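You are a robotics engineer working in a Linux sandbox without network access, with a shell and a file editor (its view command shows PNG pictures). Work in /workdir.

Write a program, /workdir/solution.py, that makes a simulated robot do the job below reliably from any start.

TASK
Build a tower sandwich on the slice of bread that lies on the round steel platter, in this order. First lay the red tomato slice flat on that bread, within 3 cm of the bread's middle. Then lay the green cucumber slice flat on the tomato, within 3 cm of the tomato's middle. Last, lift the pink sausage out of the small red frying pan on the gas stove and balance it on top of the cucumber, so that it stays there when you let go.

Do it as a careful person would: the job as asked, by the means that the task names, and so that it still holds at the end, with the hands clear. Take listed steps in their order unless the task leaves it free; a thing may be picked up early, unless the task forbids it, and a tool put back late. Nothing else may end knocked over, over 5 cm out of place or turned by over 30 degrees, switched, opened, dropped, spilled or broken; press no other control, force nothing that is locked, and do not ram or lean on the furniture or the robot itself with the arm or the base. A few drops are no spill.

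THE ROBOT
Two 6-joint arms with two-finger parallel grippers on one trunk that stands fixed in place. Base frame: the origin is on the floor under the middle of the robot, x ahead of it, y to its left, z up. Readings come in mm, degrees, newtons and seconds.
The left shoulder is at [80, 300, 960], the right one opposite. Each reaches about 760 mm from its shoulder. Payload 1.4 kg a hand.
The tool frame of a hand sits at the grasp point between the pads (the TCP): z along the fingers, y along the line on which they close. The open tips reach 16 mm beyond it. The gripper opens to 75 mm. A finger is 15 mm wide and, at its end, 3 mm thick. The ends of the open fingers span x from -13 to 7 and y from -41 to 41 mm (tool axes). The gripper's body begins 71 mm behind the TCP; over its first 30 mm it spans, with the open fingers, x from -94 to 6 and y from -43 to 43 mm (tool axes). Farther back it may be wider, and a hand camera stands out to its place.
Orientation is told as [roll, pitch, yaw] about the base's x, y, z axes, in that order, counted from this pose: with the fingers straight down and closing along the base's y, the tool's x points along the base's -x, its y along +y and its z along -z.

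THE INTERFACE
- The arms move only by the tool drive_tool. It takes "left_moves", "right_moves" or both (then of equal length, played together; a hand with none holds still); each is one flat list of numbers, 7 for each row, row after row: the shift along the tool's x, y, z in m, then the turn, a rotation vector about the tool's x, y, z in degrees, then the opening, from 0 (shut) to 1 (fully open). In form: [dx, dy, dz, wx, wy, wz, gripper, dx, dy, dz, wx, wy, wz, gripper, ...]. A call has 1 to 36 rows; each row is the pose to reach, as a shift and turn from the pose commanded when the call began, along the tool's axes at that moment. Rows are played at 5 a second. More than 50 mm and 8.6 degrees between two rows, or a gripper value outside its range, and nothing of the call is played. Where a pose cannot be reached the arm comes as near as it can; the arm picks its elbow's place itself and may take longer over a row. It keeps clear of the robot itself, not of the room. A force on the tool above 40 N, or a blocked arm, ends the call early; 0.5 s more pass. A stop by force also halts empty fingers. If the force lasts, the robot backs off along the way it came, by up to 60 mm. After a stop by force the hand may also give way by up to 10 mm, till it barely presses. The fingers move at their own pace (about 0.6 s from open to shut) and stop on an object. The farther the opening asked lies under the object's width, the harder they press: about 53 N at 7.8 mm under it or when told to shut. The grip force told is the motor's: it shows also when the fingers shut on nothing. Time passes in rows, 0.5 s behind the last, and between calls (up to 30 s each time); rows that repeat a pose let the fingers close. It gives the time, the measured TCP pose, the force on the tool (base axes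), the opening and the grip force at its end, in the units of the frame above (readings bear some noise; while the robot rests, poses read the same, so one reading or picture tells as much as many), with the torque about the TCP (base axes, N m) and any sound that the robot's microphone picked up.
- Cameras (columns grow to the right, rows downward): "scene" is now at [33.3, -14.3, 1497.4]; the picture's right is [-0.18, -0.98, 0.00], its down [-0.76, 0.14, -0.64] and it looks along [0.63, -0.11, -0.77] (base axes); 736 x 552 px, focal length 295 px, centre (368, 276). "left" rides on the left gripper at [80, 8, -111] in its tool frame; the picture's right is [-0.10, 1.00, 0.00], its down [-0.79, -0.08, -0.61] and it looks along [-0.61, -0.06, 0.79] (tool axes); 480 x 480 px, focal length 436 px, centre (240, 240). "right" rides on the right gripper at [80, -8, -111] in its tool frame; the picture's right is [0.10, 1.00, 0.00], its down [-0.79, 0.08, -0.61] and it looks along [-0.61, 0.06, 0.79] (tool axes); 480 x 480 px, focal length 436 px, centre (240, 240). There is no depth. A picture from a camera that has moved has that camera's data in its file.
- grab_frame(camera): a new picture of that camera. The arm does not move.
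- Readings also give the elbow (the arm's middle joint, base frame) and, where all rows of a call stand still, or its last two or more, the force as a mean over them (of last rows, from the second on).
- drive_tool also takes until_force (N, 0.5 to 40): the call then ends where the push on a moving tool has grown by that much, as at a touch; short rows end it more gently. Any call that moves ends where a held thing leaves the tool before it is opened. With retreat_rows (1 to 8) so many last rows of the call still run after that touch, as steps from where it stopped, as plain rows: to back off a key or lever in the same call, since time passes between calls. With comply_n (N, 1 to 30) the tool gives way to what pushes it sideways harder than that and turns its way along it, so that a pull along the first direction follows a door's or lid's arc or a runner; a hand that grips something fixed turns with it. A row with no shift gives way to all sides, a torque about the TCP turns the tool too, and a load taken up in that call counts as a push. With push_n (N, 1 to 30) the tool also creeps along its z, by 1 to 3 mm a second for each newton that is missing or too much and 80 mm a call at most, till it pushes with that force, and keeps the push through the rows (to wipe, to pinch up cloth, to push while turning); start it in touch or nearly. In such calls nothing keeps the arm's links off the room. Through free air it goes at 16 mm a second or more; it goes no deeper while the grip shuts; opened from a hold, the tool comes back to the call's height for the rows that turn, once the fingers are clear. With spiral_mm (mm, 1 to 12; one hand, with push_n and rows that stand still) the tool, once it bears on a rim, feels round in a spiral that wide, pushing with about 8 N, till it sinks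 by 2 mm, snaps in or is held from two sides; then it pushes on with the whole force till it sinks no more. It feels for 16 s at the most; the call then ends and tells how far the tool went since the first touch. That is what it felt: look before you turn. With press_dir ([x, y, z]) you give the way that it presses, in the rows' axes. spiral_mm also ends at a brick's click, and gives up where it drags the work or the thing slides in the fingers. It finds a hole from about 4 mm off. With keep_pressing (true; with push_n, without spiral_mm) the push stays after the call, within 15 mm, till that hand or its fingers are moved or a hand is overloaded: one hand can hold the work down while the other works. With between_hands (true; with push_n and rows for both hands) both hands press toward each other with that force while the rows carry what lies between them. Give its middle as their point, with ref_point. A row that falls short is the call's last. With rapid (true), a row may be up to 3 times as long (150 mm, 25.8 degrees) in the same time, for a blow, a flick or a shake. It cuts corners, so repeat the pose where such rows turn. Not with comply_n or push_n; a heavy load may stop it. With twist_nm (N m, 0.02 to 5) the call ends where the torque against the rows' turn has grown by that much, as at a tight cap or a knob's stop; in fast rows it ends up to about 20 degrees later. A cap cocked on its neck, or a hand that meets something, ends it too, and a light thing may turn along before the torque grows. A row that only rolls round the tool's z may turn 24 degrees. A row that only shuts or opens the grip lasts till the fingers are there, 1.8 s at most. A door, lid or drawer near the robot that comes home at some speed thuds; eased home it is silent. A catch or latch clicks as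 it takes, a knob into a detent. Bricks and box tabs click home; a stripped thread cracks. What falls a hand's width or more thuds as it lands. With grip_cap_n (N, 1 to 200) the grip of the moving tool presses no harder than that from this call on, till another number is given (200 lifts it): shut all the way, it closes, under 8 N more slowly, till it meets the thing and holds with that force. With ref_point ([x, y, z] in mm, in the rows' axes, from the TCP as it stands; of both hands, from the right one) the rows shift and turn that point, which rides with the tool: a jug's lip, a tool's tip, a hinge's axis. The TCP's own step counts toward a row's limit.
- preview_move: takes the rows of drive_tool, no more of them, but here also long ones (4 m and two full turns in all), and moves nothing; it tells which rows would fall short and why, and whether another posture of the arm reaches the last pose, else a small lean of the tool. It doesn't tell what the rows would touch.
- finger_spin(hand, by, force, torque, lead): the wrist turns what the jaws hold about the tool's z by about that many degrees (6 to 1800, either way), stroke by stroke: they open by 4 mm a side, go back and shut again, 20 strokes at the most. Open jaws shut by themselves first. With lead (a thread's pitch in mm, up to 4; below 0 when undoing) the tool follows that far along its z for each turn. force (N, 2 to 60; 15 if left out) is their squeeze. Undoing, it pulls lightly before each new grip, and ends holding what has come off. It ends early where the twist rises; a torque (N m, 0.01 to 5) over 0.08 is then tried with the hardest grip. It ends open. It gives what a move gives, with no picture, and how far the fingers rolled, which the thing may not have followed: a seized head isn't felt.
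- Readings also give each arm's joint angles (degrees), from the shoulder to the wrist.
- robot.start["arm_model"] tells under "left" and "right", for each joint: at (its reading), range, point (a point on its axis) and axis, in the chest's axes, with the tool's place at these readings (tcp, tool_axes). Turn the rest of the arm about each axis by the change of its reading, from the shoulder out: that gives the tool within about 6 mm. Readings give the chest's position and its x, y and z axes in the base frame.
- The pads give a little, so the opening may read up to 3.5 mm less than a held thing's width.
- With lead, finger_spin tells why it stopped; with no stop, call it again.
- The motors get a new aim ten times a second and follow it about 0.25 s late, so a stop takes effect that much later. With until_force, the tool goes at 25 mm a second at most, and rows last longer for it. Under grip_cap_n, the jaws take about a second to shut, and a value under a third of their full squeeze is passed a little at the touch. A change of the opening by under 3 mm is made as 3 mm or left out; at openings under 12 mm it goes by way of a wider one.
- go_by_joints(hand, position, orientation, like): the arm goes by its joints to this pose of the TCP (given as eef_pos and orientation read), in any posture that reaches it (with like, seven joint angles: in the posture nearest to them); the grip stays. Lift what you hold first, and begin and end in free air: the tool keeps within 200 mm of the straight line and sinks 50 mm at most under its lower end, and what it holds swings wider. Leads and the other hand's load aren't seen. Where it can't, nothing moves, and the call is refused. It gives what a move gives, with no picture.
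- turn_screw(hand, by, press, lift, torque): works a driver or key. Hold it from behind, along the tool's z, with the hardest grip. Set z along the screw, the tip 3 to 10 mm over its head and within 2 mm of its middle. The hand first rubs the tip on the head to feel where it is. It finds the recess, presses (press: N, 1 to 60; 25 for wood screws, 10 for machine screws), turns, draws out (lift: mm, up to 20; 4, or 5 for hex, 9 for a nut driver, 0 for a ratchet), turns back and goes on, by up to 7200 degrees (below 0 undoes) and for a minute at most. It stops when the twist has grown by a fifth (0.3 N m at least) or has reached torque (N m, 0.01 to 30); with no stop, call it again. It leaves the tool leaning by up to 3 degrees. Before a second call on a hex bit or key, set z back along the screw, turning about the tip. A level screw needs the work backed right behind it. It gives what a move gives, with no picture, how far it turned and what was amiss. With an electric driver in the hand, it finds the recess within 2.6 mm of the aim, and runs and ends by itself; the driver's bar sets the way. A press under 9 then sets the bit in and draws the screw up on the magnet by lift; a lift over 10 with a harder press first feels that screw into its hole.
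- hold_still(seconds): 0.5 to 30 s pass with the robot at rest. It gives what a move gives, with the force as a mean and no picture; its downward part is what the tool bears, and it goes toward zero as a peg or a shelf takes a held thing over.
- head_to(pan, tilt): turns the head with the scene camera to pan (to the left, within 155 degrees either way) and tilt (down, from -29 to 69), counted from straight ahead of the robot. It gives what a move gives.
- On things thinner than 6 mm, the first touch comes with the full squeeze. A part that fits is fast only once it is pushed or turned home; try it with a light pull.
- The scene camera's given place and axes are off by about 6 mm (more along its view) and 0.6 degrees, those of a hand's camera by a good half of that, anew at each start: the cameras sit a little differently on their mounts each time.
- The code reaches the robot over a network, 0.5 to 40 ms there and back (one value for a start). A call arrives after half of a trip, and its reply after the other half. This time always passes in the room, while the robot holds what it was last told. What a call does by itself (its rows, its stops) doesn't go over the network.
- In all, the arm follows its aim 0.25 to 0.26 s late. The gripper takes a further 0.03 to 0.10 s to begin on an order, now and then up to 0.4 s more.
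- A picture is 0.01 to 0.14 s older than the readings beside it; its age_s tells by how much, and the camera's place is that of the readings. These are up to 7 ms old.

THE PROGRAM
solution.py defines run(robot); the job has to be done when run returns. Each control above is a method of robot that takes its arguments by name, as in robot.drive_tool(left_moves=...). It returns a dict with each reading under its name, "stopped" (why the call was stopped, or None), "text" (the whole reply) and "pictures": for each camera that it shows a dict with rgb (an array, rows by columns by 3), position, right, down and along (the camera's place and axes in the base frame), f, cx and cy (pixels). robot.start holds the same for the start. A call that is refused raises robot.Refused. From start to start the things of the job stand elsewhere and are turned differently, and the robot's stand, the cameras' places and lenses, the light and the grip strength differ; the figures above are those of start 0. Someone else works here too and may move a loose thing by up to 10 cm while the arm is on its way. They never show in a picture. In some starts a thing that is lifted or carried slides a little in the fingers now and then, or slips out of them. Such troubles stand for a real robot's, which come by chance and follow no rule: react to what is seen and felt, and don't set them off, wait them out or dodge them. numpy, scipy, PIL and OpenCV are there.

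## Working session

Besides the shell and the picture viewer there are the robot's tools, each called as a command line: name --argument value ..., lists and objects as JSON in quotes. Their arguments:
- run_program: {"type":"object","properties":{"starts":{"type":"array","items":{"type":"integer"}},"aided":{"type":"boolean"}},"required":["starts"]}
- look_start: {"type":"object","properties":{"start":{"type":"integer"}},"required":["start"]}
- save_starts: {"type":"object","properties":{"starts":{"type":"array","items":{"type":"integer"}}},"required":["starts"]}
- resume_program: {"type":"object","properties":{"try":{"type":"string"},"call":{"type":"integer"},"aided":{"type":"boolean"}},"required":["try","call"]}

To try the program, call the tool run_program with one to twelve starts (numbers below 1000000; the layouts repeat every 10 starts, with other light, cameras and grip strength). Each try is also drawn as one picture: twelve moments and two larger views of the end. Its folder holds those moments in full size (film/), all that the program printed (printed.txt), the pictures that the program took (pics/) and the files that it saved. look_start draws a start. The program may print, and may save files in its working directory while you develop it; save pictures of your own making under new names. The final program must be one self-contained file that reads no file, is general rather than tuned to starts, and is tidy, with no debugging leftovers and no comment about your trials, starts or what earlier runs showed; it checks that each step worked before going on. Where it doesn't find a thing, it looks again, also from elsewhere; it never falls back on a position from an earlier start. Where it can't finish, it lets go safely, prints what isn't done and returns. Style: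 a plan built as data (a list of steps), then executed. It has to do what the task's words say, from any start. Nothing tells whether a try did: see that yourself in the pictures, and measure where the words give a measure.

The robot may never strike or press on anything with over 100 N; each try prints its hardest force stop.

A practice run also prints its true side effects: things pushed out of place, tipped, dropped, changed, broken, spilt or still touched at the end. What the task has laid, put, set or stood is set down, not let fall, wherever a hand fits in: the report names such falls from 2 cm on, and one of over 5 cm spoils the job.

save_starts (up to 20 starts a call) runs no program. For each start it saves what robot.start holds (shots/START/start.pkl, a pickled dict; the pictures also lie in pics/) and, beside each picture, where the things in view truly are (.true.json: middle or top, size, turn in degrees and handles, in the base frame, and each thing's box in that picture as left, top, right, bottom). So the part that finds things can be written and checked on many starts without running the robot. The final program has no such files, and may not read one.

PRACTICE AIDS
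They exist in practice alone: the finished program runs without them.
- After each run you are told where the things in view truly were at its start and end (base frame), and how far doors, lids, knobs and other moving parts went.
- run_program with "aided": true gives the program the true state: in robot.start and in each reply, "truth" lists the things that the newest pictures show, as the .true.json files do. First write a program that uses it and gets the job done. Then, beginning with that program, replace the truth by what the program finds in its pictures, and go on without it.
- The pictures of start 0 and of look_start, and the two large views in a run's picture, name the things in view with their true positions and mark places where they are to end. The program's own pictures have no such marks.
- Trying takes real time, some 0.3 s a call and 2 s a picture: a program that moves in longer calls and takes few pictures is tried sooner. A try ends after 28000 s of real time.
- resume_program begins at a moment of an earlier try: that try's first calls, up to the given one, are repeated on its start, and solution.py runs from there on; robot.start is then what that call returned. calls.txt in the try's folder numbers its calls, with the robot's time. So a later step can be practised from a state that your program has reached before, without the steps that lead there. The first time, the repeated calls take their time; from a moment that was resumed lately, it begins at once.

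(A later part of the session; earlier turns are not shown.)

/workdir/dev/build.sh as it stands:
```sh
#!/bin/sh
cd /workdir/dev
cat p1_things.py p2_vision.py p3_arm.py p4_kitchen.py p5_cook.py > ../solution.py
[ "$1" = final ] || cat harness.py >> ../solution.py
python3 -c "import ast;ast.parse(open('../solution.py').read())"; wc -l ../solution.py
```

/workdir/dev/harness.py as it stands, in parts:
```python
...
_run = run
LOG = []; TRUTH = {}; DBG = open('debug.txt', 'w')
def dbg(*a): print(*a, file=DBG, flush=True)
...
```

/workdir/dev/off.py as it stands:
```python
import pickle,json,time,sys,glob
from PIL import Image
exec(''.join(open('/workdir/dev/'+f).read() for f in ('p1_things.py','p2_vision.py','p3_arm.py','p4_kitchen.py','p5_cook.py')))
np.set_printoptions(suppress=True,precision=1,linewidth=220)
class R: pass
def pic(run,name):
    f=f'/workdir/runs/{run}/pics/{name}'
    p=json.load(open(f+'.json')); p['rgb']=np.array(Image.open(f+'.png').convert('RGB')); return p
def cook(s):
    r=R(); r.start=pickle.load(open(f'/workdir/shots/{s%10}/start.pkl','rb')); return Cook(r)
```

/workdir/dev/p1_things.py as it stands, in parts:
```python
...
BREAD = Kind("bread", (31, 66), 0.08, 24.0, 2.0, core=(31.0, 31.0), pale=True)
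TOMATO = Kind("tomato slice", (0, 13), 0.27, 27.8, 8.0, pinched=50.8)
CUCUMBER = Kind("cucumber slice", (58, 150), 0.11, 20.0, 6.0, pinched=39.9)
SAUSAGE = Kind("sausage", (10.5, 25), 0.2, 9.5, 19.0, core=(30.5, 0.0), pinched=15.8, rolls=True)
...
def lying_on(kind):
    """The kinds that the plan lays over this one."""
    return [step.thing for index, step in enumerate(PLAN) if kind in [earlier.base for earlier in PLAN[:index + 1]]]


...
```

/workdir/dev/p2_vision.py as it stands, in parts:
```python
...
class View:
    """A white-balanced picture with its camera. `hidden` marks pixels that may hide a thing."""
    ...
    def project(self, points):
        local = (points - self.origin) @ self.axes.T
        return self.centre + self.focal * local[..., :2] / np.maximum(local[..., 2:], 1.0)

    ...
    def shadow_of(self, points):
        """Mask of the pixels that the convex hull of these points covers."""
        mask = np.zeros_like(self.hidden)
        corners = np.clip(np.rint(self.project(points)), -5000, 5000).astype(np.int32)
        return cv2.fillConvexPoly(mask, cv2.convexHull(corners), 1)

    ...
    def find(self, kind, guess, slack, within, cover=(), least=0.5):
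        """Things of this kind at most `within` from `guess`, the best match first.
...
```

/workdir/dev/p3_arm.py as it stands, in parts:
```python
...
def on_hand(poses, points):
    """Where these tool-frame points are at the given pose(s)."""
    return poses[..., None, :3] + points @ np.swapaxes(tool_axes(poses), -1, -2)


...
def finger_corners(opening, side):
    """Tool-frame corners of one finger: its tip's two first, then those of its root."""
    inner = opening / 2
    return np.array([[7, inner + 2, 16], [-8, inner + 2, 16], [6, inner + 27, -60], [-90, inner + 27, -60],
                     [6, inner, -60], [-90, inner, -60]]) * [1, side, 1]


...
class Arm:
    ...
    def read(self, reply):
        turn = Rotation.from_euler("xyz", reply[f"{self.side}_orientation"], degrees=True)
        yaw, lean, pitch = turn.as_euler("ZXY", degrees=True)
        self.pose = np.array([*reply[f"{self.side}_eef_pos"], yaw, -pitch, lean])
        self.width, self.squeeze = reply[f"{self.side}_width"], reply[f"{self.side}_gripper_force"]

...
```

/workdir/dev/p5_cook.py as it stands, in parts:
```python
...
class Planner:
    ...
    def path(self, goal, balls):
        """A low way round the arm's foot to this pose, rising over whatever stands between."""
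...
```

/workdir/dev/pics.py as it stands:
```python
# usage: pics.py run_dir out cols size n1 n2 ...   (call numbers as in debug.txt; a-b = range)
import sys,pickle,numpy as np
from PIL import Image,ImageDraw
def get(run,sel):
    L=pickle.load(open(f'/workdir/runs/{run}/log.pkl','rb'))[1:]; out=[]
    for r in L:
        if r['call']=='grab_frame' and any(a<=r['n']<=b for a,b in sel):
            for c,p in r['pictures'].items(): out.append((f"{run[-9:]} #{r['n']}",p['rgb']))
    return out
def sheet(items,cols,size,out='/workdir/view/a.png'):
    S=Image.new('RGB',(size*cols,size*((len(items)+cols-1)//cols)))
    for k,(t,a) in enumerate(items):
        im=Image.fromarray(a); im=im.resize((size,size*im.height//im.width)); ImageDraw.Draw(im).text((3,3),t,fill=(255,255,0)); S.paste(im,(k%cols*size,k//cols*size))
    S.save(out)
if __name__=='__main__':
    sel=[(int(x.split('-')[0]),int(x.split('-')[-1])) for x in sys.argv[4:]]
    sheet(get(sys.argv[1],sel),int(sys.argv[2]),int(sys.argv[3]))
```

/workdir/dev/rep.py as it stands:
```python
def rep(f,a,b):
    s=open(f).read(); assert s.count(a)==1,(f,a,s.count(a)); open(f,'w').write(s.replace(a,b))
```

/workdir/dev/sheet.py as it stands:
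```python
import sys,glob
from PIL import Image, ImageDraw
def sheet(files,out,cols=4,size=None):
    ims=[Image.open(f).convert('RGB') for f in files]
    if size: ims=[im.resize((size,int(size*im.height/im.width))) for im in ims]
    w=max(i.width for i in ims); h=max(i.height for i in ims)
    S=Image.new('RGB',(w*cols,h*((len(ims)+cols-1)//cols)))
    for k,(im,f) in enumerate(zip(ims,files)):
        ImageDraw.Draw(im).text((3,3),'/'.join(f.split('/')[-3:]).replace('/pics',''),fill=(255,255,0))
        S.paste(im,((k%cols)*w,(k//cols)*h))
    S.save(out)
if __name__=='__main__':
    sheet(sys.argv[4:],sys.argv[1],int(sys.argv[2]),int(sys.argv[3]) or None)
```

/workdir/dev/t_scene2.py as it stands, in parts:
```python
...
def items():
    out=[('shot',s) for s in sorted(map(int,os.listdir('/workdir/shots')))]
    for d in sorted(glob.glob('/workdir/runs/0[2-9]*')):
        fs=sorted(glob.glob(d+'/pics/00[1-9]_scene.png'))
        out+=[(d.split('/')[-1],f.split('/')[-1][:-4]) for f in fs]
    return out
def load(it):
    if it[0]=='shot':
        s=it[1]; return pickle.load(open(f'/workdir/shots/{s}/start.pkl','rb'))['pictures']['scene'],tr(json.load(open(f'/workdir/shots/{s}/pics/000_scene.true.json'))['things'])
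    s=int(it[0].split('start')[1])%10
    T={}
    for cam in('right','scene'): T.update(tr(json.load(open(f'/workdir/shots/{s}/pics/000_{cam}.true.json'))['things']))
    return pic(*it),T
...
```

View /workdir/view/a.png

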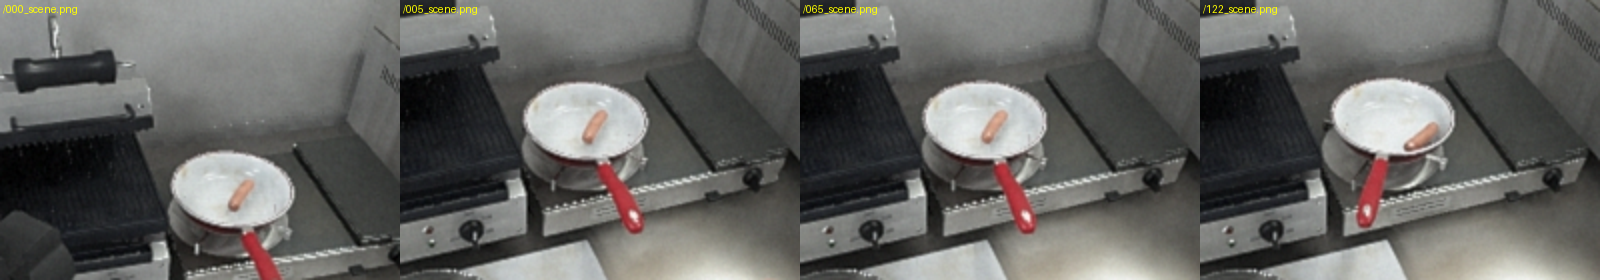

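```bash
cd /workdir; ls runs/027_start205/film; python3 dev/sheet.py view/a.png 4 400 runs/027_start205/pics/{060_right,069_right,071_right,094_left,095_right,107_left,108_right,117_right}.png; for n in 060_right 069_right 071_right 095_right 117_right; do cat runs/027_start205/pics/$n.json; echo; done; sed -n '66,121p' runs/027_start205/calls.txt | tr '\n' ';' | sed 's/ s drive_tool//g'
```

```text
00_0s.png
01_18s.png
02_34s.png
03_57s.png
04_75s.png
05_89s.png
06_111s.png
07_130s.png
08_145s.png
09_159s.png
10_181s.png
11_203s.png
{"position": [289.4, -126.1, 1014.8], "right": [-0.5916, 0.8054, -0.0371], "down": [0.4064, 0.3376, 0.849], "along": [0.6963, 0.4872, -0.527], "f": 436.1, "cx": 240.0, "cy": 240.0, "age_s": 0.074}
{"position": [301.7, -260.7, 967.6], "right": [-0.2662, 0.9636, -0.0268], "down": [0.5711, 0.1801, 0.8008], "along": [0.7765, 0.1979, -0.5983], "f": 436.1, "cx": 240.0, "cy": 240.0, "age_s": 0.085}
{"position": [311.5, -252.7, 958.9], "right": [-0.2992, 0.9539, -0.024], "down": [0.5805, 0.2019, 0.7888], "along": [0.7573, 0.2221, -0.6142], "f": 436.1, "cx": 240.0, "cy": 240.0, "age_s": 0.095}
{"position": [379.9, -87.5, 974.9], "right": [-0.6388, 0.7684, -0.0379], "down": [0.4218, 0.391, 0.818], "along": [0.6435, 0.5065, -0.574], "f": 436.1, "cx": 240.0, "cy": 240.0, "age_s": 0.075}
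{"position": [315.9, -133.0, 961.2], "right": [-0.6282, 0.7761, -0.0534], "down": [0.2738, 0.2849, 0.9187], "along": [0.7283, 0.5625, -0.3914], "f": 436.1, "cx": 240.0, "cy": 240.0, "age_s": 0.076}
66 90.9;67 91.6;68 92.3;69 93.0;70 93.8;71 94.5;72 95.2;73 96.5;74 97.7;75 98.8;76 100.1;77 101.8;78 105.2;79 105.2 s grab_frame;80 105.3 s grab_frame;81 105.4 s grab_frame;82 106.2;83 106.9;84 107.8;85 108.6;86 109.3;87 110.0;88 110.8;89 111.5;90 111.5 s grab_frame;91 111.5 s grab_frame;92 112.3;93 113.0;94 114.6;95 115.9;96 117.6;97 118.5;98 120.7;99 120.7 s grab_frame;100 124.4;101 128.7;102 129.7 s head_to;103 129.7 s grab_frame;104 131.0;105 132.3;106 133.6;107 136.2;108 137.2 s head_to;109 137.2 s grab_frame;110 138.4;111 139.7;112 141.0;113 143.6;114 144.6 s head_to;115 144.6 s grab_frame;116 145.7;117 147.0;118 148.4;119 150.9;120 151.9 s head_to;121 151.9 s grab_frame;
```

View /workdir/view/a.png

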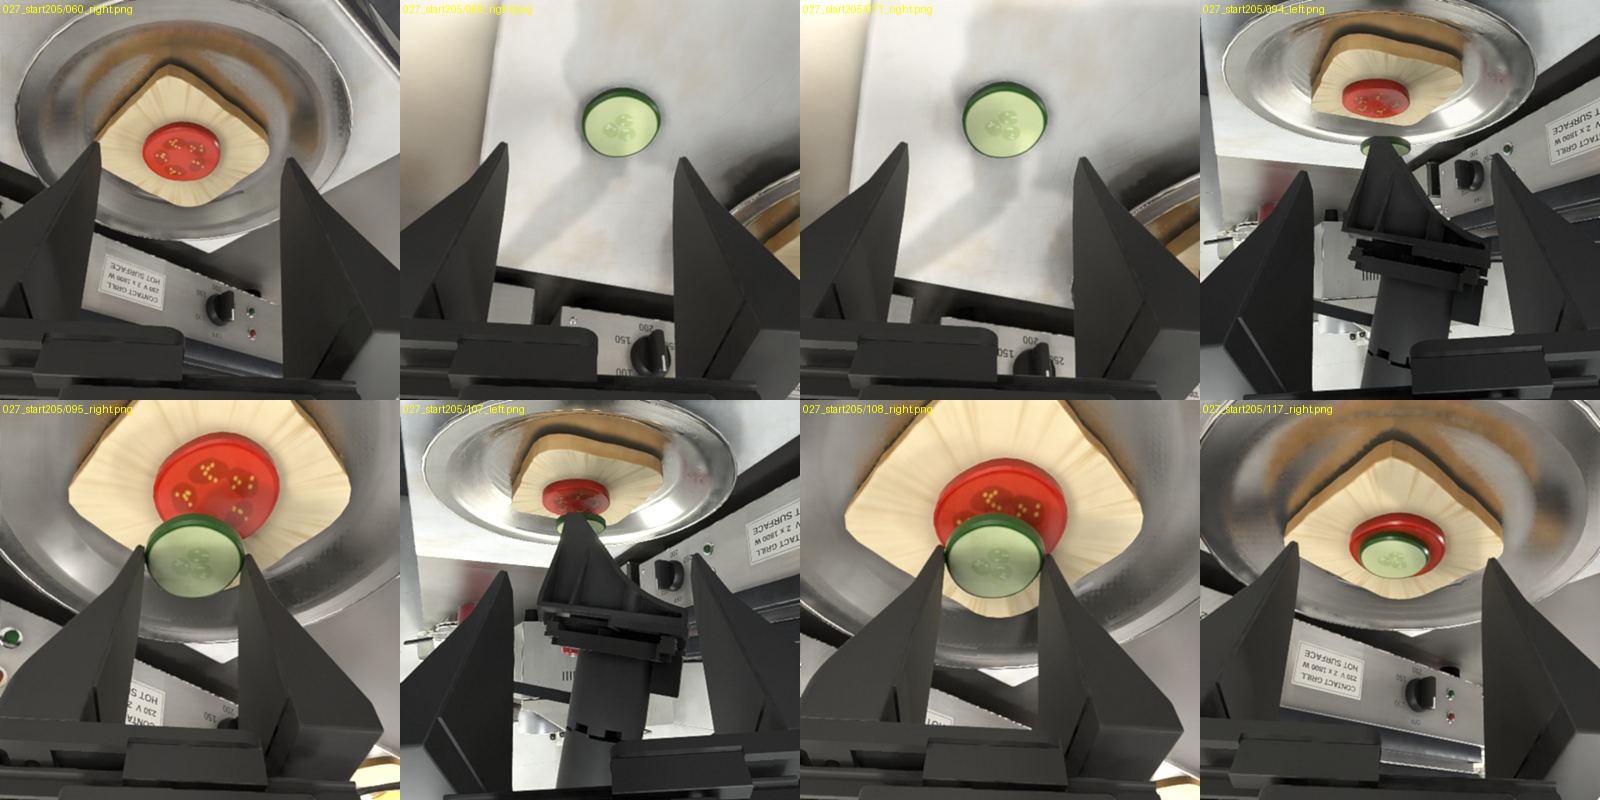

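View /workdir/runs/027_start205/film.png

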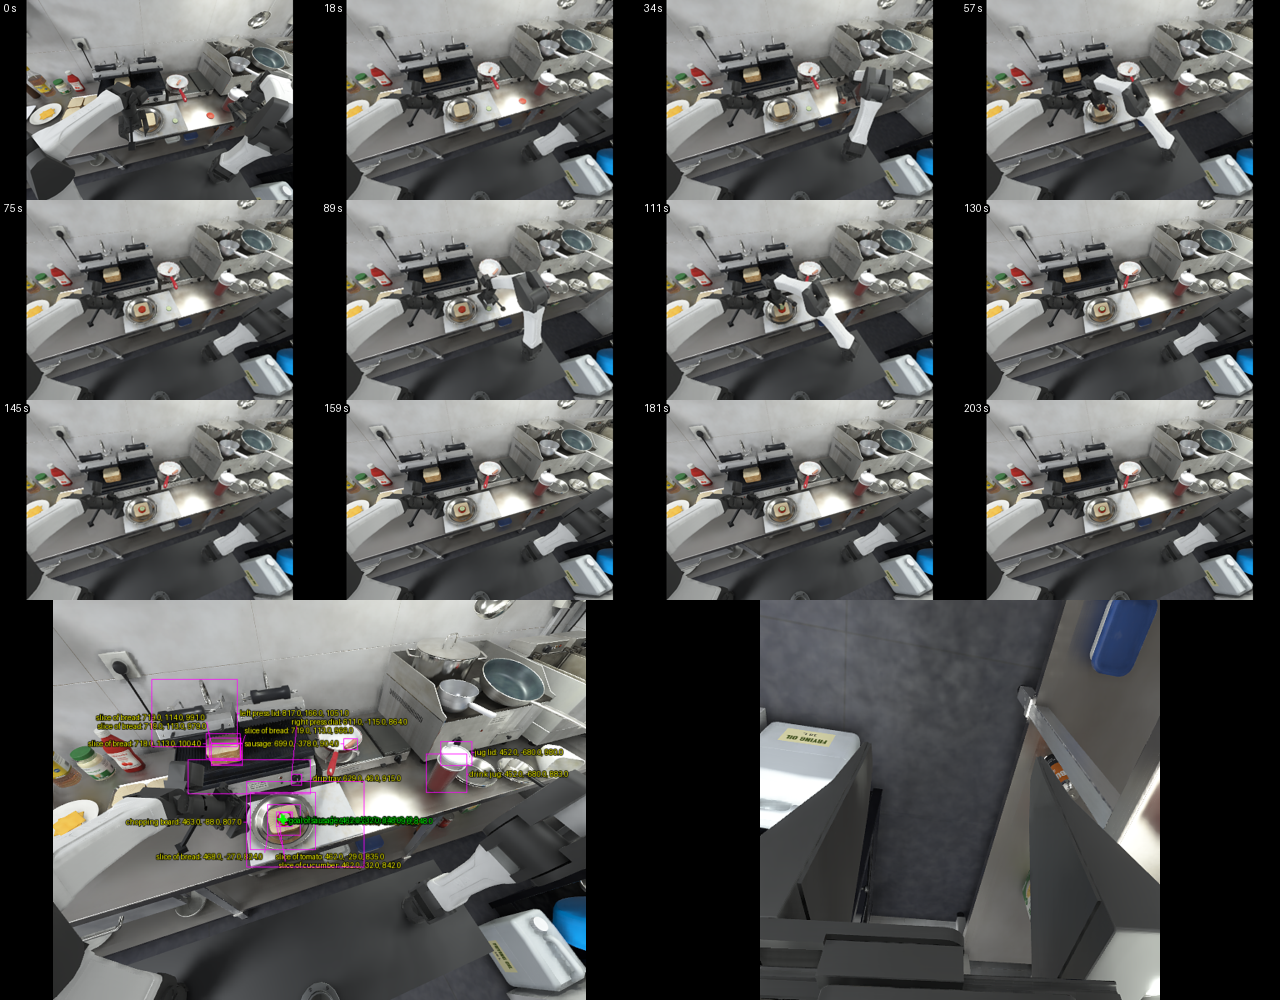

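```bash
cd /workdir/dev; python3 - <<'E'
from rep import rep
rep('harness.py',"LOG = []; TRUTH = {};","import collections\nLOG = []; TRUTH = collections.defaultdict(lambda: np.full(3, np.nan));")
E
./build.sh; cd ..; python3 - <<'E'
from PIL import Image
S=Image.new('RGB',(1500,500))
for k,f in enumerate(['04_75s','05_89s','06_111s']):
    im=Image.open(f'runs/027_start205/film/{f}.png').convert('RGB'); print(im.size); S.paste(im.crop((280,150,530,400)).resize((500,500)),(k*500,0))
S.save('view/a.png')
E
```

```text
1264 ../solution.py
(640, 400)
(640, 400)
(640, 400)
```

View /workdir/view/a.png

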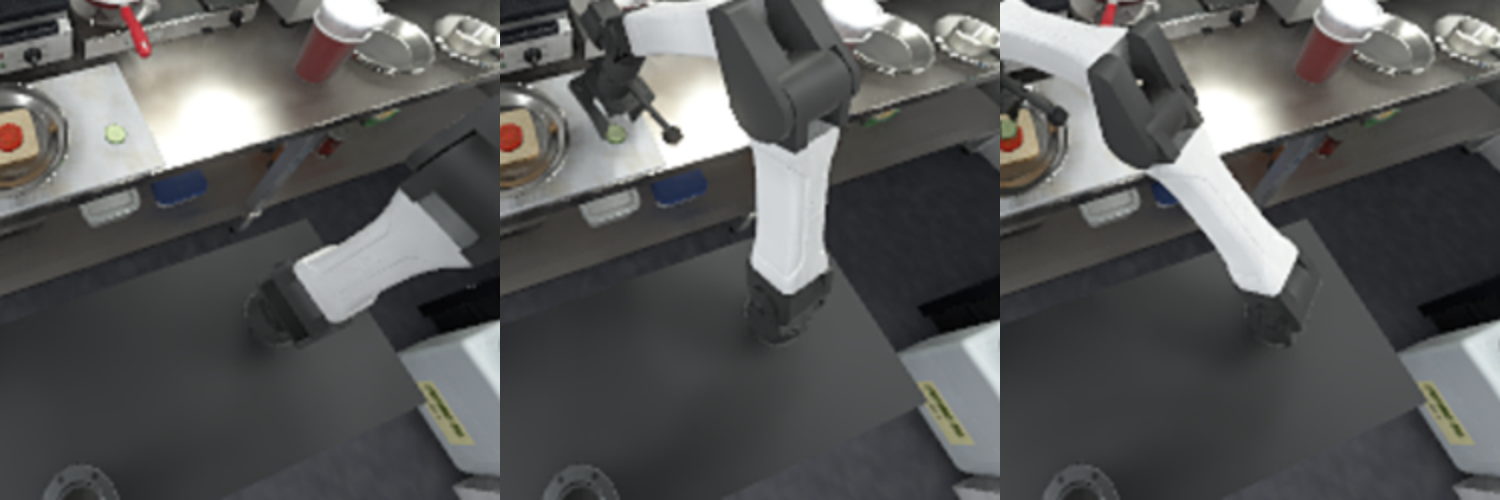

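run_program --starts '[205]' --aided true

```text
start 205: the program ran to its end; ended at 297 s after 232 calls; force stops 0; side effects: none; picture: runs/032_start205/film.png
truly, at the start (base frame, mm): slice of tomato middle [412.0, -505.0, 804.0], turned -79.0 degrees; slice of bread middle [468.0, -27.0, 824.0]; slice of cucumber middle [420.0, -220.0, 817.0], turned 180.0 degrees; sausage middle [738.0, -348.0, 903.0]; steel platter middle [468.0, -25.0, 825.0], turned 180.0 degrees; jug lid middle [452.0, -680.0, 980.0], turned 180.0 degrees; chopping board middle [463.0, -88.0, 807.0], turned 180.0 degrees; drink jug middle [452.0, -680.0, 883.0], turned 180.0 degrees; drip tray middle [629.0, 46.0, 915.0], turned 180.0 degrees; left press dial middle [611.0, 150.0, 864.0], turned to 0.0 degrees (shut 0.0, open 240.0); right press dial middle [611.0, -115.0, 864.0], turned to 0.0 degrees (shut 0.0, open 240.0); stove knob middle [604.0, -575.0, 846.0], turned to 0.0 degrees (shut 0.0, open 150.0); cartridge lever middle [605.0, -507.0, 828.0], slid to 30.0 (shut 0.0, open 30.0)
truly, at the end (base frame, mm): slice of tomato middle [466.0, -29.0, 834.0], turned 20.0 degrees; slice of bread middle [468.0, -27.0, 824.0]; slice of cucumber middle [468.0, -30.0, 841.0], turned -178.0 degrees; sausage middle [465.0, -32.0, 855.0]; steel platter middle [468.0, -25.0, 825.0], turned 180.0 degrees; left press dial middle [611.0, 150.0, 864.0], turned to 0.0 degrees (shut 0.0, open 240.0); drip tray middle [629.0, 46.0, 915.0], turned 180.0 degrees; chopping board middle [463.0, -88.0, 807.0], turned 180.0 degrees; slice of bread middle [719.0, 113.0, 979.0]; slice of bread middle [719.0, 113.0, 966.0]; slice of bread middle [719.0, 114.0, 991.0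]; slice of bread middle [718.0, 113.0, 1004.0]; right press dial middle [611.0, -115.0, 864.0], turned to 0.0 degrees (shut 0.0, open 240.0); jug lid middle [452.0, -680.0, 980.0], turned 180.0 degrees; drink jug middle [452.0, -680.0, 883.0], turned 180.0 degrees; left press lid middle [817.0, 166.0, 1051.0], turned to 17.5 degrees (shut 0.0, open 42.0)
truly, parts that move: left press dial turns from 0 (shut) to 240 (open) degrees: 0 at the start, 0 to 0 on the way, 0 at the end; right press dial turns from 0 (shut) to 240 (open) degrees: 0 at the start, 0 to 0 on the way, 0 at the end; stove knob turns from 0 (shut) to 150 (open) degrees: 0 at the start, 0 to 0 on the way, 0 at the end; cartridge lever slides from 0 (shut) to 30 (open) mm: 30 at the start, 30 to 30 on the way, 30 at the end; left press lid turns from 0 (shut) to 42 (open) degrees: 17.5 at the start, 17.5 to 17.5 on the way, 17.5 at the end; right press lid turns from 0 (shut) to 42 (open) degrees: 20.5 at the start, 20.5 to 20.5 on the way, 20.5 at the end; griddle dial turns from 0 (shut) to 240 (open) degrees: 0 at the start, 0 to 0 on the way, 0 at the end; cartridge cover turns from 0 (shut) to 92 (open) degrees: -0 at the start, -0 to -0 on the way, -0 at the end
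Trouble with the tomato slice: the tomato slice slipped out of the hand.
Trouble with the tomato slice: the hand has no way to lay the tomato slice down.
The tomato slice lies on the bread.
The cucumber slice lies on the tomato slice.
The sausage lies on the cucumber slice.
```

```bash
cd /workdir/dev; cat ev.py; grep -v '^  #' ../runs/032_start205/debug.txt | cut -c1-200 | head -90
```

```text
# timeline of true moves: ev.py RUN_startN [a b]
import sys,pickle,numpy as np
L=pickle.load(open(f'/workdir/runs/{sys.argv[1]}/log.pkl','rb')); a,b=(map(int,sys.argv[2:4]) if len(sys.argv)>2 else (0,9999)); P={}
for r in L:
    ch=[]
    for t in r.get('truth') or []:
        k=t['name'].split()[-1][:3]
        if k not in('tom','cuc','sau','bre','pla','pan','boa') or (k=='bre' and (t['centre'][2]>900 or t['centre'][1]>200)): continue
        c=np.array(t['centre'])
        if k in P and np.linalg.norm(c-P[k])>3.5 and not (r.get('right_gripper_force',0)>0.7 and np.linalg.norm(c-r['right_eef_pos'])<35): ch.append(f'{k}{P[k].astype(int).tolist()}>{c.astype(int).tolist()}'.replace(' ',''))
        if 'right_eef_pos' in r or k not in P: P[k]=c
    if ch and 'right_eef_pos' in r and a<=r.get('n',0)<=b: print(r.get('n'),f"t{r['t']:.0f}",[round(x) for x in r['right_eef_pos']],'w',r['right_width'],*ch,(r.get('stopped') or '')[-30:])
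#4 pic scene
recognise bread [484.  -32.7 829.1] y88 m1.00 err[16.  -5.7  5.1]
recognise tomato slice [ 421.2 -512.4  811. ] y-2 m1.00 err[ 9.2 -7.4  7. ]
recognise cucumber slice [ 437.1 -229.7  810. ] y-2 m1.00 err[17.1 -9.7 -7. ]
recognise sausage [ 759.2 -361.6  902.5] y140 m1.00 err[ 21.2 -13.6  -0.5]
recognise jug [ 457.1 -685.4  849.3] y-1 m0.89 err
PATH 33 zmax 1018.0
VIEW [ 396.8 -498.   883.3  -30.4   10.     0. ]
PATH 21 zmax 1018.0
#8 pic right
sight tomato slice [ 411.9 -523.3  805.1] y-5 m0.86 err[ -0.1 -18.3   1.1]
GRIP [ 410.2 -522.9  818.3  -12.4   15.     0. ]
PATH 7 zmax 885.0
#10 pic right
sight tomato slice [ 403.9 -522.8  813.9] y-5 m0.94 err[ -8.1 -17.8   9.9]
GRIP [ 402.3 -522.4  827.1  -12.9   15.     0. ]
DOWN [ 403.  -521.4  823.8  -12.5   15.1   -0.3] off [ 0.7  1.  -3.3] press 1.0 tip 806.3 {'tom': [412.0, -505.0, 804.0]}
PINCH tom True 48.3 3.8 moved [-1. -5.  0.]
PATH 15 zmax 1020.0
#37 pic scene
recognise tomato slice [ 416.1 -512.7  811. ] y3 m1.00 err[ 9.1 -6.7  7. ]
recognise cucumber slice [ 437.4 -228.1  810. ] y-1 m1.00 err[17.4 -8.1 -7. ]
recognise sausage [ 759.2 -361.6  902.5] y140 m1.00 err[ 21.2 -13.6  -0.5]
recognise jug [ 460.  -686.4  849.4] y16 m0.86 err
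VIEW [ 391.8 -498.2  883.3  -30.8   10.     0. ]
PATH 21 zmax 1020.0
#40 pic right
sight tomato slice [ 407.6 -525.8  802.7] y-8 m0.83 err[  0.6 -19.8  -1.3]
GRIP [ 406.3 -524.6  816.   -43.    15.     0. ]
PATH 6 zmax 886.0
#42 pic right
sight tomato slice [ 404.4 -523.7  806.1] y-1 m1.00 err[ -2.6 -17.7   2.1]
GRIP [ 403.2 -522.6  819.3  -43.    15.     0. ]
DOWN [ 403.7 -522.7  822.3  -43.1   15.2   -0.5] off [ 0.5 -0.1  3. ] press 1.0 tip 804.7 {'tom': [407.0, -506.0, 804.0]}
#56 !! stopped in row 3 (right hand): the held thing left the tool; the commanded pose is now the measured one []
drive TROUBLE stopped in row 3 (right hand): the held thing left the tool
PINCH tom True 49.7 2.1 moved [-3. -4.  0.]
PATH 28 zmax 885.0
#61 pic left
GAUGE tom side gap32 m0.3/0.8 this [ 3.6 50.2 35.4] all [-1.4 28.3 22.1]
#62 pic right
GAUGE tom above gap32 m0.7/0.6 this [ 4.1 -1.8 -0.6] all [-5.8  3.2 10.6]
PATH 7 zmax 885.0
#64 pic left
GAUGE tom side gap22 m0.3/0.8 this [-14.7  48.2  34.2] all [-12.3  27.8  21.7]
#65 pic right
PATH 29 zmax 886.0
DOWN [ 402.8 -524.4  826.5  -43.5   15.2   -0.6] off [ 0.4 -0.5  0.3] press 0.0 tip 809.0 {'tom': [405.0, -511.0, 808.0]}
PATH 15 zmax 1020.0
#81 pic scene
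recognise tomato slice [ 413.8 -517.3  811. ] y-2 m1.00 err[ 8.8 -6.3  7. ]
recognise cucumber slice [ 437.8 -230.6  810. ] y-3 m1.00 err[ 17.8 -10.6  -7. ]
recognise sausage [ 758.3 -363.3  902.5] y133 m1.00 err[ 21.3 -13.3  -0.5]
recognise jug [ 459.1 -686.4  849.4] y-16 m0.89 err
PATH 6 zmax 952.0
VIEW [ 389.7 -502.5  883.3  -31.5   10.     0. ]
PATH 21 zmax 1020.0
#85 pic right
sight tomato slice [ 414.8 -537.5  777.5] y-82 m0.53 err[  9.8 -26.5 -26.5]
GRIP [ 413.8 -536.1  790.8  -53.8   15.     0. ]
PATH 8 zmax 885.0
#87 pic right
sight tomato slice [ 400.7 -526.1  806.2] y16 m0.86 err[ -4.3 -15.1   2.2]
GRIP [ 399.7 -524.7  819.4  -53.5   15.     0. ]
PATH 5 zmax 855.0
DOWN [ 399.2 -524.8  821.6  -53.5   15.9    0.3] off [-0.5 -0.1  2.2] press 1.0 tip 804.1 {'tom': [405.0, -511.0, 804.0]}
PINCH tom True 52.8 2.9 moved [-2. -2.  0.]
PATH 30 zmax 884.0
#109 pic left
GAUGE tom side gap30 m0.3/0.7 this [ 3.  42.6 21.5] all [-2.6 23.9 10.4]
#110 pic right
GAUGE tom above gap30 m0.7/0.5 this [ 1.6 -0.1 -8.1] all [-6.8  5.5  2.9]
PATH 5 zmax 883.0
#112 pic left
GAUGE tom side gap18 m0.3/0.7 this [ 3.9 47.9 24.7] all [-2.2 25.7 12.2]
#113 pic right
GAUGE tom above gap18 m0.7/0.9 this [ 3.3 -4.   0.8] all [-4.6 -1.2  5.1]
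DOWN [461.4 -18.6 874.   36.   17.    0.1] off [ 0.7 -0.3  0.6] press 0.0 tip 856.6 {'tom': [465.0, -30.0, 855.0], 'bre': [468.0, -27.0, 824.0]}
#119 pic left
GAUGE tom side gap20 m0.3/0.7 this [ 3.9 48.9 25.1] all [-4.6 -0.1  5.2]
#120 pic right
GAUGE tom above gap20 m0.7/0.9 this [ 3.7 -2.1  0.1] all [-4.3 -0.   4.9]
DOWN [461.4 -17.4 865.8  36.3  16.9   0.3] off [ 0.5  0.8 -0.1] press 0.0 tip 848.3 {'tom': [466.0, -29.0, 847.0], 'bre': [468.0, -27.0, 824.0]}
VIEW [438.9 -34.2 901.4  36.3  10.    0. ]
PATH 5 zmax 901.0
#133 pic right
sight tomato slice [471.1 -18.2 837.5] y2 m1.00 err[ 5.1 10.8  2.5]
sight bread [472.4 -17.3 832.9] y175 m1.00 err[4.4 9.7 8.9]
OFFSET tom 2 true 3 dz 11 m 1.0 1.0
INSPECT tomato slice True {'tom': [466.0, -29.0, 835.0], 'bre': [468.0, -27.0, 824.0]}
```

```bash
cd /workdir/dev; python3 pics.py 032_start205 4 400 8 10 42 61 62 87 109 119; grep '^  #' ../runs/032_start205/debug.txt | sed -n '6,28p;34,52p' | cut -c1-170
```

```text
  #12 t28 at [ 402.4 -522.6  840.8  -12.7   15.1   -0.2] lag [ 2.2 -1.8  5.9] w 74.9 F [0.7, 0.6, 1.8] 0.0
  #13 t29 at [ 402.5 -522.5  838.   -12.6   15.2   -0.2] lag [ 2.3 -1.8  6.1] w 74.9 F [-0.9, 0.7, 1.7] 0.1
  #14 t29 at [ 402.  -522.   835.3  -12.6   15.1   -0.2] lag [ 2.  -1.4  6.4] w 74.9 F [-0.1, 0.5, 2.3] 0.0
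  #15 t30 at [ 402.5 -522.5  831.8  -12.6   15.2   -0.2] lag [ 2.3 -1.7  5.9] w 74.9 F [0.1, -0.4, 1.6] 0.1
  #16 t31 at [ 401.7 -521.7  828.7  -12.6   15.1   -0.2] lag [ 1.6 -0.9  5.8] w 74.9 F [0.2, -0.7, 0.5] 0.0
  #17 t32 at [ 402.3 -522.3  825.9  -12.6   15.1   -0.2] lag [ 2.  -1.4  6. ] w 74.9 F [-0.3, 0.7, 1.5] 0.1
  #18 t32 at [ 402.3 -522.6  823.9  -12.6   15.2   -0.2] lag [ 2.1 -1.7  7. ] w 74.9 F [-0.2, 0.6, 3.4] 0.0
  #19 t33 at [ 402.3 -522.7  823.7  -12.6   15.2   -0.2] lag [ 2.1 -1.9  9.8] w 74.9 F [1.2, -0.9, 4.6] 0.1
  #20 t34 at [ 402.3 -522.8  823.4  -12.6   15.2   -0.2] lag [ 2.1 -2.  12.5] w 74.9 F [1.5, -0.7, 6.2] 0.0
  #21 t34 at [ 402.4 -522.7  823.1  -12.6   15.2   -0.3] lag [ 2.2 -2.  15.2] w 74.9 F [0.1, 0.0, 8.3] 0.0
  #22 t35 at [ 402.4 -522.8  822.9  -12.6   15.2   -0.3] lag [ 2.2 -2.2 18. ] w 74.9 F [1.1, -0.1, 9.9] 0.0
  #23 t36 at [ 403.  -521.4  823.8  -12.5   15.1   -0.3] lag [ 2.8 -0.7  6.4] w 74.9 F [-5.1, 3.8, 1.9] 0.0
  #24 t37 at [ 402.8 -521.9  823.9  -12.6   15.1   -0.3] lag [ 2.6 -1.2  6.5] w 74.9 F [-3.2, 2.7, 2.7] 0.0
  #25 t38 at [ 403.3 -522.5  823.7  -12.6   15.4   -0.4] lag [ 3.1 -1.8  6.3] w 59.8 F [-1.7, 1.4, 1.8] 0.1
  #26 t39 at [ 403.5 -522.3  823.6  -12.5   15.4   -0.4] lag [ 3.3 -1.6  6.2] w 57.0 F [-1.5, 1.4, 2.3] 0.4
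  #27 t41 at [ 403.4 -522.1  823.6  -12.5   15.3   -0.4] lag [ 3.2 -1.4  6.2] w 53.9 F [-0.8, 1.0, 2.3] 1.0
  #28 t43 at [ 403.3 -522.2  823.5  -12.7   15.3   -0.3] lag [ 3.1 -1.5  6.1] w 48.3 F [-2.5, 1.0, 2.4] 3.8
  #29 t45 at [ 393.1 -517.7  852.7  -12.9   13.2    0.6] lag [-1.8  2.  -6.7] w 50.4 F [-0.4, 0.8, -1.0] 0.1
  #30 t46 at [ 393.1 -517.8  852.8  -12.9   13.2    0.6] lag [-1.8  1.9 -6.6] w 47.2 F [0.2, 0.7, -2.4] 0.0
  #31 t47 at [ 393.2 -517.8  852.9  -12.9   13.2    0.6] lag [-1.7  1.9 -6.5] w 47.2 F [1.1, -0.4, -1.5] 0.0
  #32 t48 at [ 393.2 -517.9  853.   -12.9   13.3    0.6] lag [-1.7  1.8 -6.4] w 44.4 F [0.7, -0.9, -1.8] 0.0
  #33 t49 at [ 393.3 -517.9  853.1  -12.9   13.3    0.6] lag [-1.6  1.8 -6.3] w 62.3 F [0.9, 0.2, -1.7] 0.0
  #34 t53 at [ 256.1 -428.4 1017.   -32.8   -0.6    0.2] lag [-0.4  0.2 -3. ] w 62.3 F [0.7, -0.8, -2.0] 0.1
  #44 t67 at [ 403.2 -522.9  832.2  -43.1   14.9   -0.2] lag [3.  0.3 5.7] w 74.9 F [-0.3, 0.4, 1.8] 0.1
  #45 t68 at [ 403.6 -523.1  829.   -43.1   15.    -0.2] lag [ 3.4 -0.1  5.5] w 74.9 F [1.2, -1.4, 0.6] 0.1
  #46 t68 at [ 403.4 -523.3  826.4  -43.1   15.    -0.2] lag [ 3.5 -0.6  5.9] w 74.9 F [-0.2, 1.1, 1.2] 0.1
  #47 t69 at [ 403.3 -523.3  822.9  -43.1   15.    -0.2] lag [ 3.6 -1.   5.4] w 74.9 F [-0.1, 0.3, 1.6] 0.1
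  #48 t70 at [ 403.4 -523.   822.2  -43.1   15.1   -0.2] lag [ 3.7 -0.9  7.7] w 74.9 F [0.7, -0.4, 3.3] 0.0
  #49 t70 at [ 403.5 -522.9  821.9  -43.1   15.1   -0.2] lag [ 3.9 -0.8 10.4] w 74.9 F [2.0, -1.3, 5.1] 0.1
  #50 t71 at [ 403.2 -523.3  821.8  -43.1   15.1   -0.2] lag [ 3.7 -1.3 13.3] w 74.9 F [1.7, -0.9, 7.3] 0.0
  #51 t72 at [ 403.3 -523.2  821.4  -43.1   15.2   -0.5] lag [ 3.8 -1.3 15.9] w 74.9 F [3.0, -0.3, 9.0] 0.0
  #52 t73 at [ 403.7 -522.7  822.3  -43.1   15.2   -0.5] lag [ 4.1 -0.9  5.9] w 74.9 F [3.6, -2.9, 2.1] 0.1
  #53 t73 at [ 403.5 -523.   822.1  -43.1   15.2   -0.5] lag [ 3.9 -1.2  5.7] w 74.9 F [1.5, -0.7, 1.6] 0.0
  #54 t75 at [ 402.5 -524.   822.2  -43.4   15.1   -0.6] lag [ 2.9 -2.2  5.8] w 59.8 F [1.9, -0.8, 2.9] 0.1
  #55 t76 at [ 402.5 -523.8  822.3  -43.4   15.2   -0.6] lag [ 2.9 -2.   5.9] w 57.0 F [2.1, -1.8, 3.2] 2.2
  #57 t78 at [ 402.4 -524.   822.1  -43.4   15.2   -0.6] lag [ 2.8 -2.2  5.7] w 52.5 F [-1.2, 1.8, 2.1] 1.3
  #58 t79 at [ 402.4 -523.9  822.2  -43.4   15.2   -0.6] lag [ 2.8 -2.1  5.8] w 49.7 F [-1.6, 2.1, 2.1] 2.1
  #59 t81 at [ 392.6 -516.6  850.6  -43.2   13.4   -0.9] lag [-3.4  1.3 -7.8] w 49.7 F [0.2, -0.3, -1.9] 2.2
  #60 t88 at [479.9 -34.9 885.4  31.8  15.5  -0.6] lag [-0.4 -0.5  3.8] w 49.7 F [-6.8, -4.2, -1.1] 2.5
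  #63 t90 at [455.3 -12.9 874.2  12.   14.3  -0.6] lag [-0.2  0.1 -7.4] w 49.7 F [2.9, 1.6, 0.0] 2.8
  #66 t92 at [455.2 -12.9 874.3  12.   14.4  -0.6] lag [-0.3  0.1 -7.3] w 49.7 F [2.5, 1.1, -0.7] 1.9
  #67 t99 at [ 398.4 -519.9  860.6  -43.3   15.7   -0.8] lag [-0.1 -0.2  2.4] w 49.7 F [-3.0, 2.3, -1.6] 2.4
```

View /workdir/view/a.png

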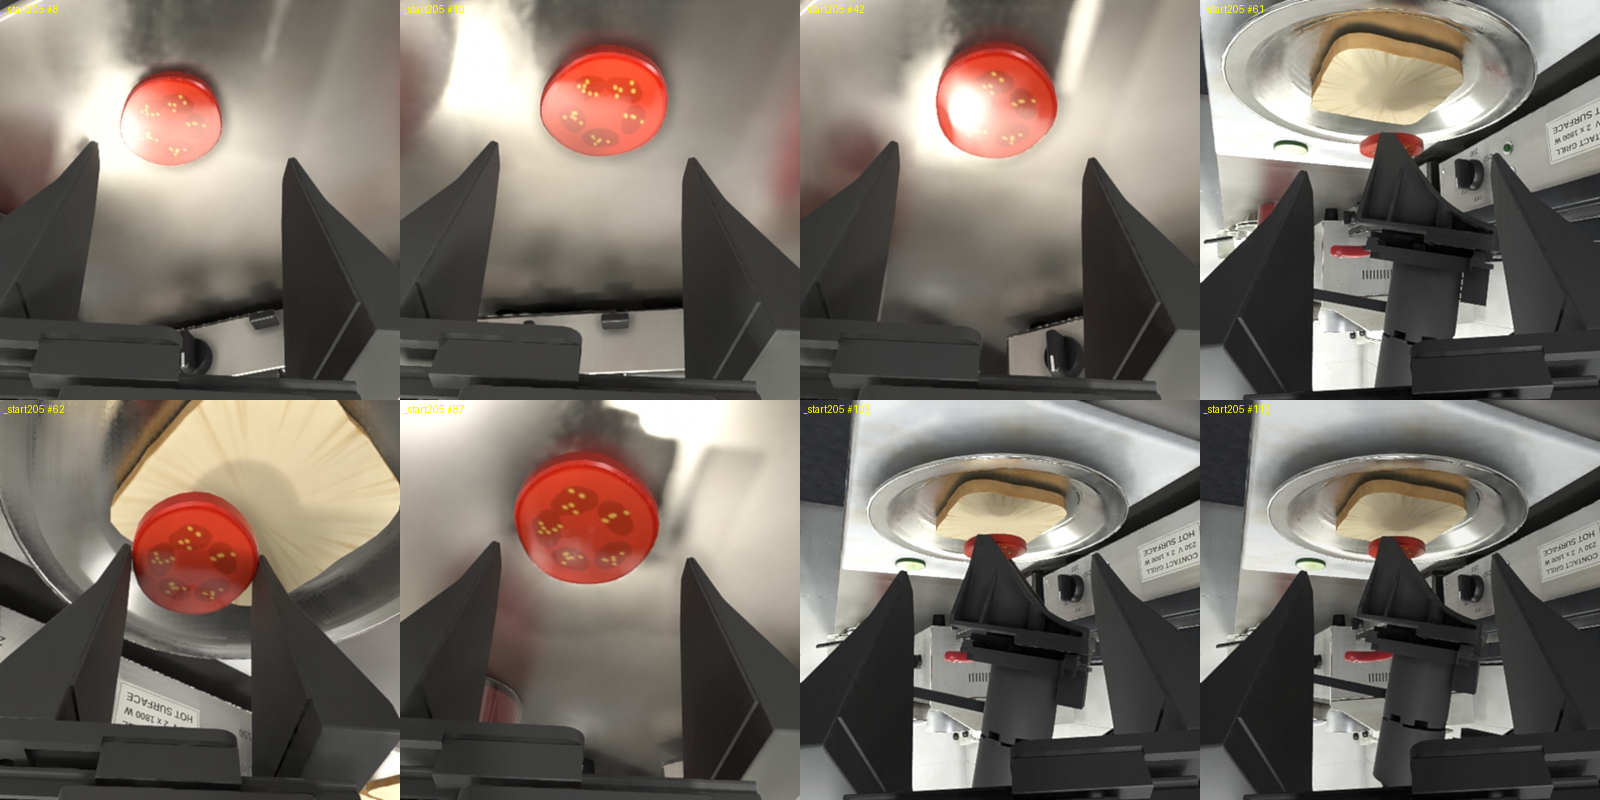

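```bash
cd /workdir/dev; cat > mkset.py <<'E'
# collects logged frames with truth into one compact file per run
import pickle,glob,os,sys,numpy as np
from scipy.spatial.transform import Rotation
os.makedirs('/workdir/sets',exist_ok=True)
def T(o): return {t['name'].split()[-1]:t for t in o.get('truth') or [] if t['name'].split()[-1] in('bread','tomato','cucumber','sausage') and not('bread' in t['name'] and (t['centre'][2]>900 or t['centre'][1]>200))}
def pose(r,side):
    y,l,p=Rotation.from_euler('xyz',r[side+'_orientation'],degrees=True).as_euler('ZXY',degrees=True); return np.array([*r[side+'_eef_pos'],y,-p,l])
for d in sorted(glob.glob('/workdir/runs/*/log.pkl')):
    run=d.split('/')[-2]; out=f'/workdir/sets/{run}.pkl'
    if os.path.exists(out) or int(run[:3])<14: continue
    L=pickle.load(open(d,'rb')); last=L[0]; F=[]
    for r in L[1:]:
        if r['call']!='grab_frame':
            if 'right_eef_pos' in r: last=r
            continue
        for cam,p in r['pictures'].items():
            F.append(dict(run=run,n=r['n'],cam=cam,pic=p,truth={k:np.array(t['centre'])+([0,0,5] if k=='bread' else 0) for k,t in T(r).items()},full=T(r),
              poses={s:pose(last,s) for s in('left','right')},widths={s:last[s+'_width'] for s in('left','right')},squeeze=last['right_gripper_force']))
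    pickle.dump(F,open(out,'wb'))
E
python3 mkset.py; ls ../sets | wc -l; du -sh ../sets ../runs; df -h /workdir | tail -1
cat >> off.py <<'E'
KINDS={'bread':BREAD,'tomato':TOMATO,'cucumber':CUCUMBER,'sausage':SAUSAGE}
def view_of(f):
    v=View(f['pic'])
    if f['cam']!='scene':
        for side in(-1,1): v.hidden|=v.shadow_of(on_hand(f['poses'][f['cam']],finger_corners(f['widths'][f['cam']],side)))
    return v
def over_sets(fn,pat='*'):
    from multiprocessing import Pool
    cv2.setNumThreads(1)
    global _fn; _fn=fn
    return sum(Pool(2).map(_one,sorted(glob.glob(f'/workdir/sets/{pat}.pkl')),1),[])
def _one(p): return [o for f in pickle.load(open(p,'rb')) for o in [_fn(f)] if o is not None]
E
sed -i '1i import os; os.environ["OMP_NUM_THREADS"]=os.environ["OPENBLAS_NUM_THREADS"]="1"' off.py
cat > t_bread.py <<'E'
exec(open('off.py').read())
def fn(f):
    X=f['truth'].get('bread')
    if X is None or (f['cam']=='scene' and f['n']>12): return
    v=view_of(f); u=v.project(X)
    if f['cam']!='scene' and not(60<u[0]<420 and 10<u[1]<300 and np.linalg.norm(X-v.origin)<450): return
    t0=time.time(); s=next(iter(v.find(BREAD,X+[8,-8,0],(60,30) if f['cam']!='scene' else (np.inf,3),130,lying_on(BREAD))),None); dt=time.time()-t0
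    d=np.linalg.norm(X-v.origin); grp=f['cam']+('near' if d<215 else '')
    if s is None: return grp,f['run'],f['n'],np.nan,0,dt
    return grp,f['run'],f['n'],np.linalg.norm(s.middle-v.origin)-d,s.match,dt
R_=over_sets(fn)
for g in sorted({r[0] for r in R_}):
    e=np.array([r[3] for r in R_ if r[0]==g]); m=np.array([r[4] for r in R_ if r[0]==g])
    print(g,len(e),'missed',np.isnan(e).sum(),'depth med',np.nanmedian(e).round(1),'p5/95',np.nanpercentile(e,[5,95]),'>25:',(abs(e)>25).sum(),'match',m[m>0].mean().round(2),'t',np.mean([r[5] for r in R_ if r[0]==g]).round(2))
    print('   ',[(r[1][:3]+r[1][9:],r[2],None if np.isnan(r[3]) else round(r[3])) for r in R_ if r[0]==g and not abs(r[3])<=25][:14])
E
time python3 t_bread.py
```

```text
46
1.2G	../sets
3.4G	../runs
/dev/vda        252G  6.4G   75G   8% /
left 304 missed 0 depth med 3.9 p5/95 [-61.7   9.5] >25: 34 match 0.91 t 0.1
    [('0203', 30, -81), ('0203', 38, -29), ('0203', 87, -81), ('0205', 80, 26), ('0209', 38, -26), ('0210', 158, 40), ('021107', 69, -90), ('021107', 78, 44), ('021107', 118, -94), ('021107', 122, 37), ('0213', 29, -74), ('0213', 37, -77), ('0213', 85, -59), ('0213', 127, -29)]
right 103 missed 4 depth med 0.5 p5/95 [-10.    9.6] >25: 2 match 0.91 t 0.07
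    [('0215', 54, -25), ('0215', 342, None), ('0215', 353, None), ('022114', 165, None), ('022114', 438, None), ('023115', 219, -46)]
rightnear 467 missed 10 depth med 2.4 p5/95 [-8.1 10.6] >25: 5 match 0.88 t 0.04
    [('0200', 151, -27), ('0205', 103, None), ('0209', 162, None), ('021102', 76, None), ('021102', 92, None), ('021102', 142, None), ('0214', 246, -41), ('0215', 310, None), ('022114', 167, None), ('022114', 200, None), ('022118', 64, None), ('023115', 170, None), ('023115', 355, 28), ('026115', 55, -44)]
scene 60 missed 11 depth med -0.2 p5/95 [-21.3   5.8] >25: 3 match 0.96 t 0.38
    [('0140', 4, None), ('0140', 6, -34), ('0140', 8, None), ('0200', 4, None), ('0200', 6, -34), ('0200', 8, None), ('0210', 4, None), ('0210', 6, -32), ('0210', 8, None), ('022115', 4, None), ('022115', 6, None), ('023115', 4, None), ('026115', 4, None), ('026115', 6, None)]
real	0m57.456s
user	1m50.290s
sys	0m1.134s
```

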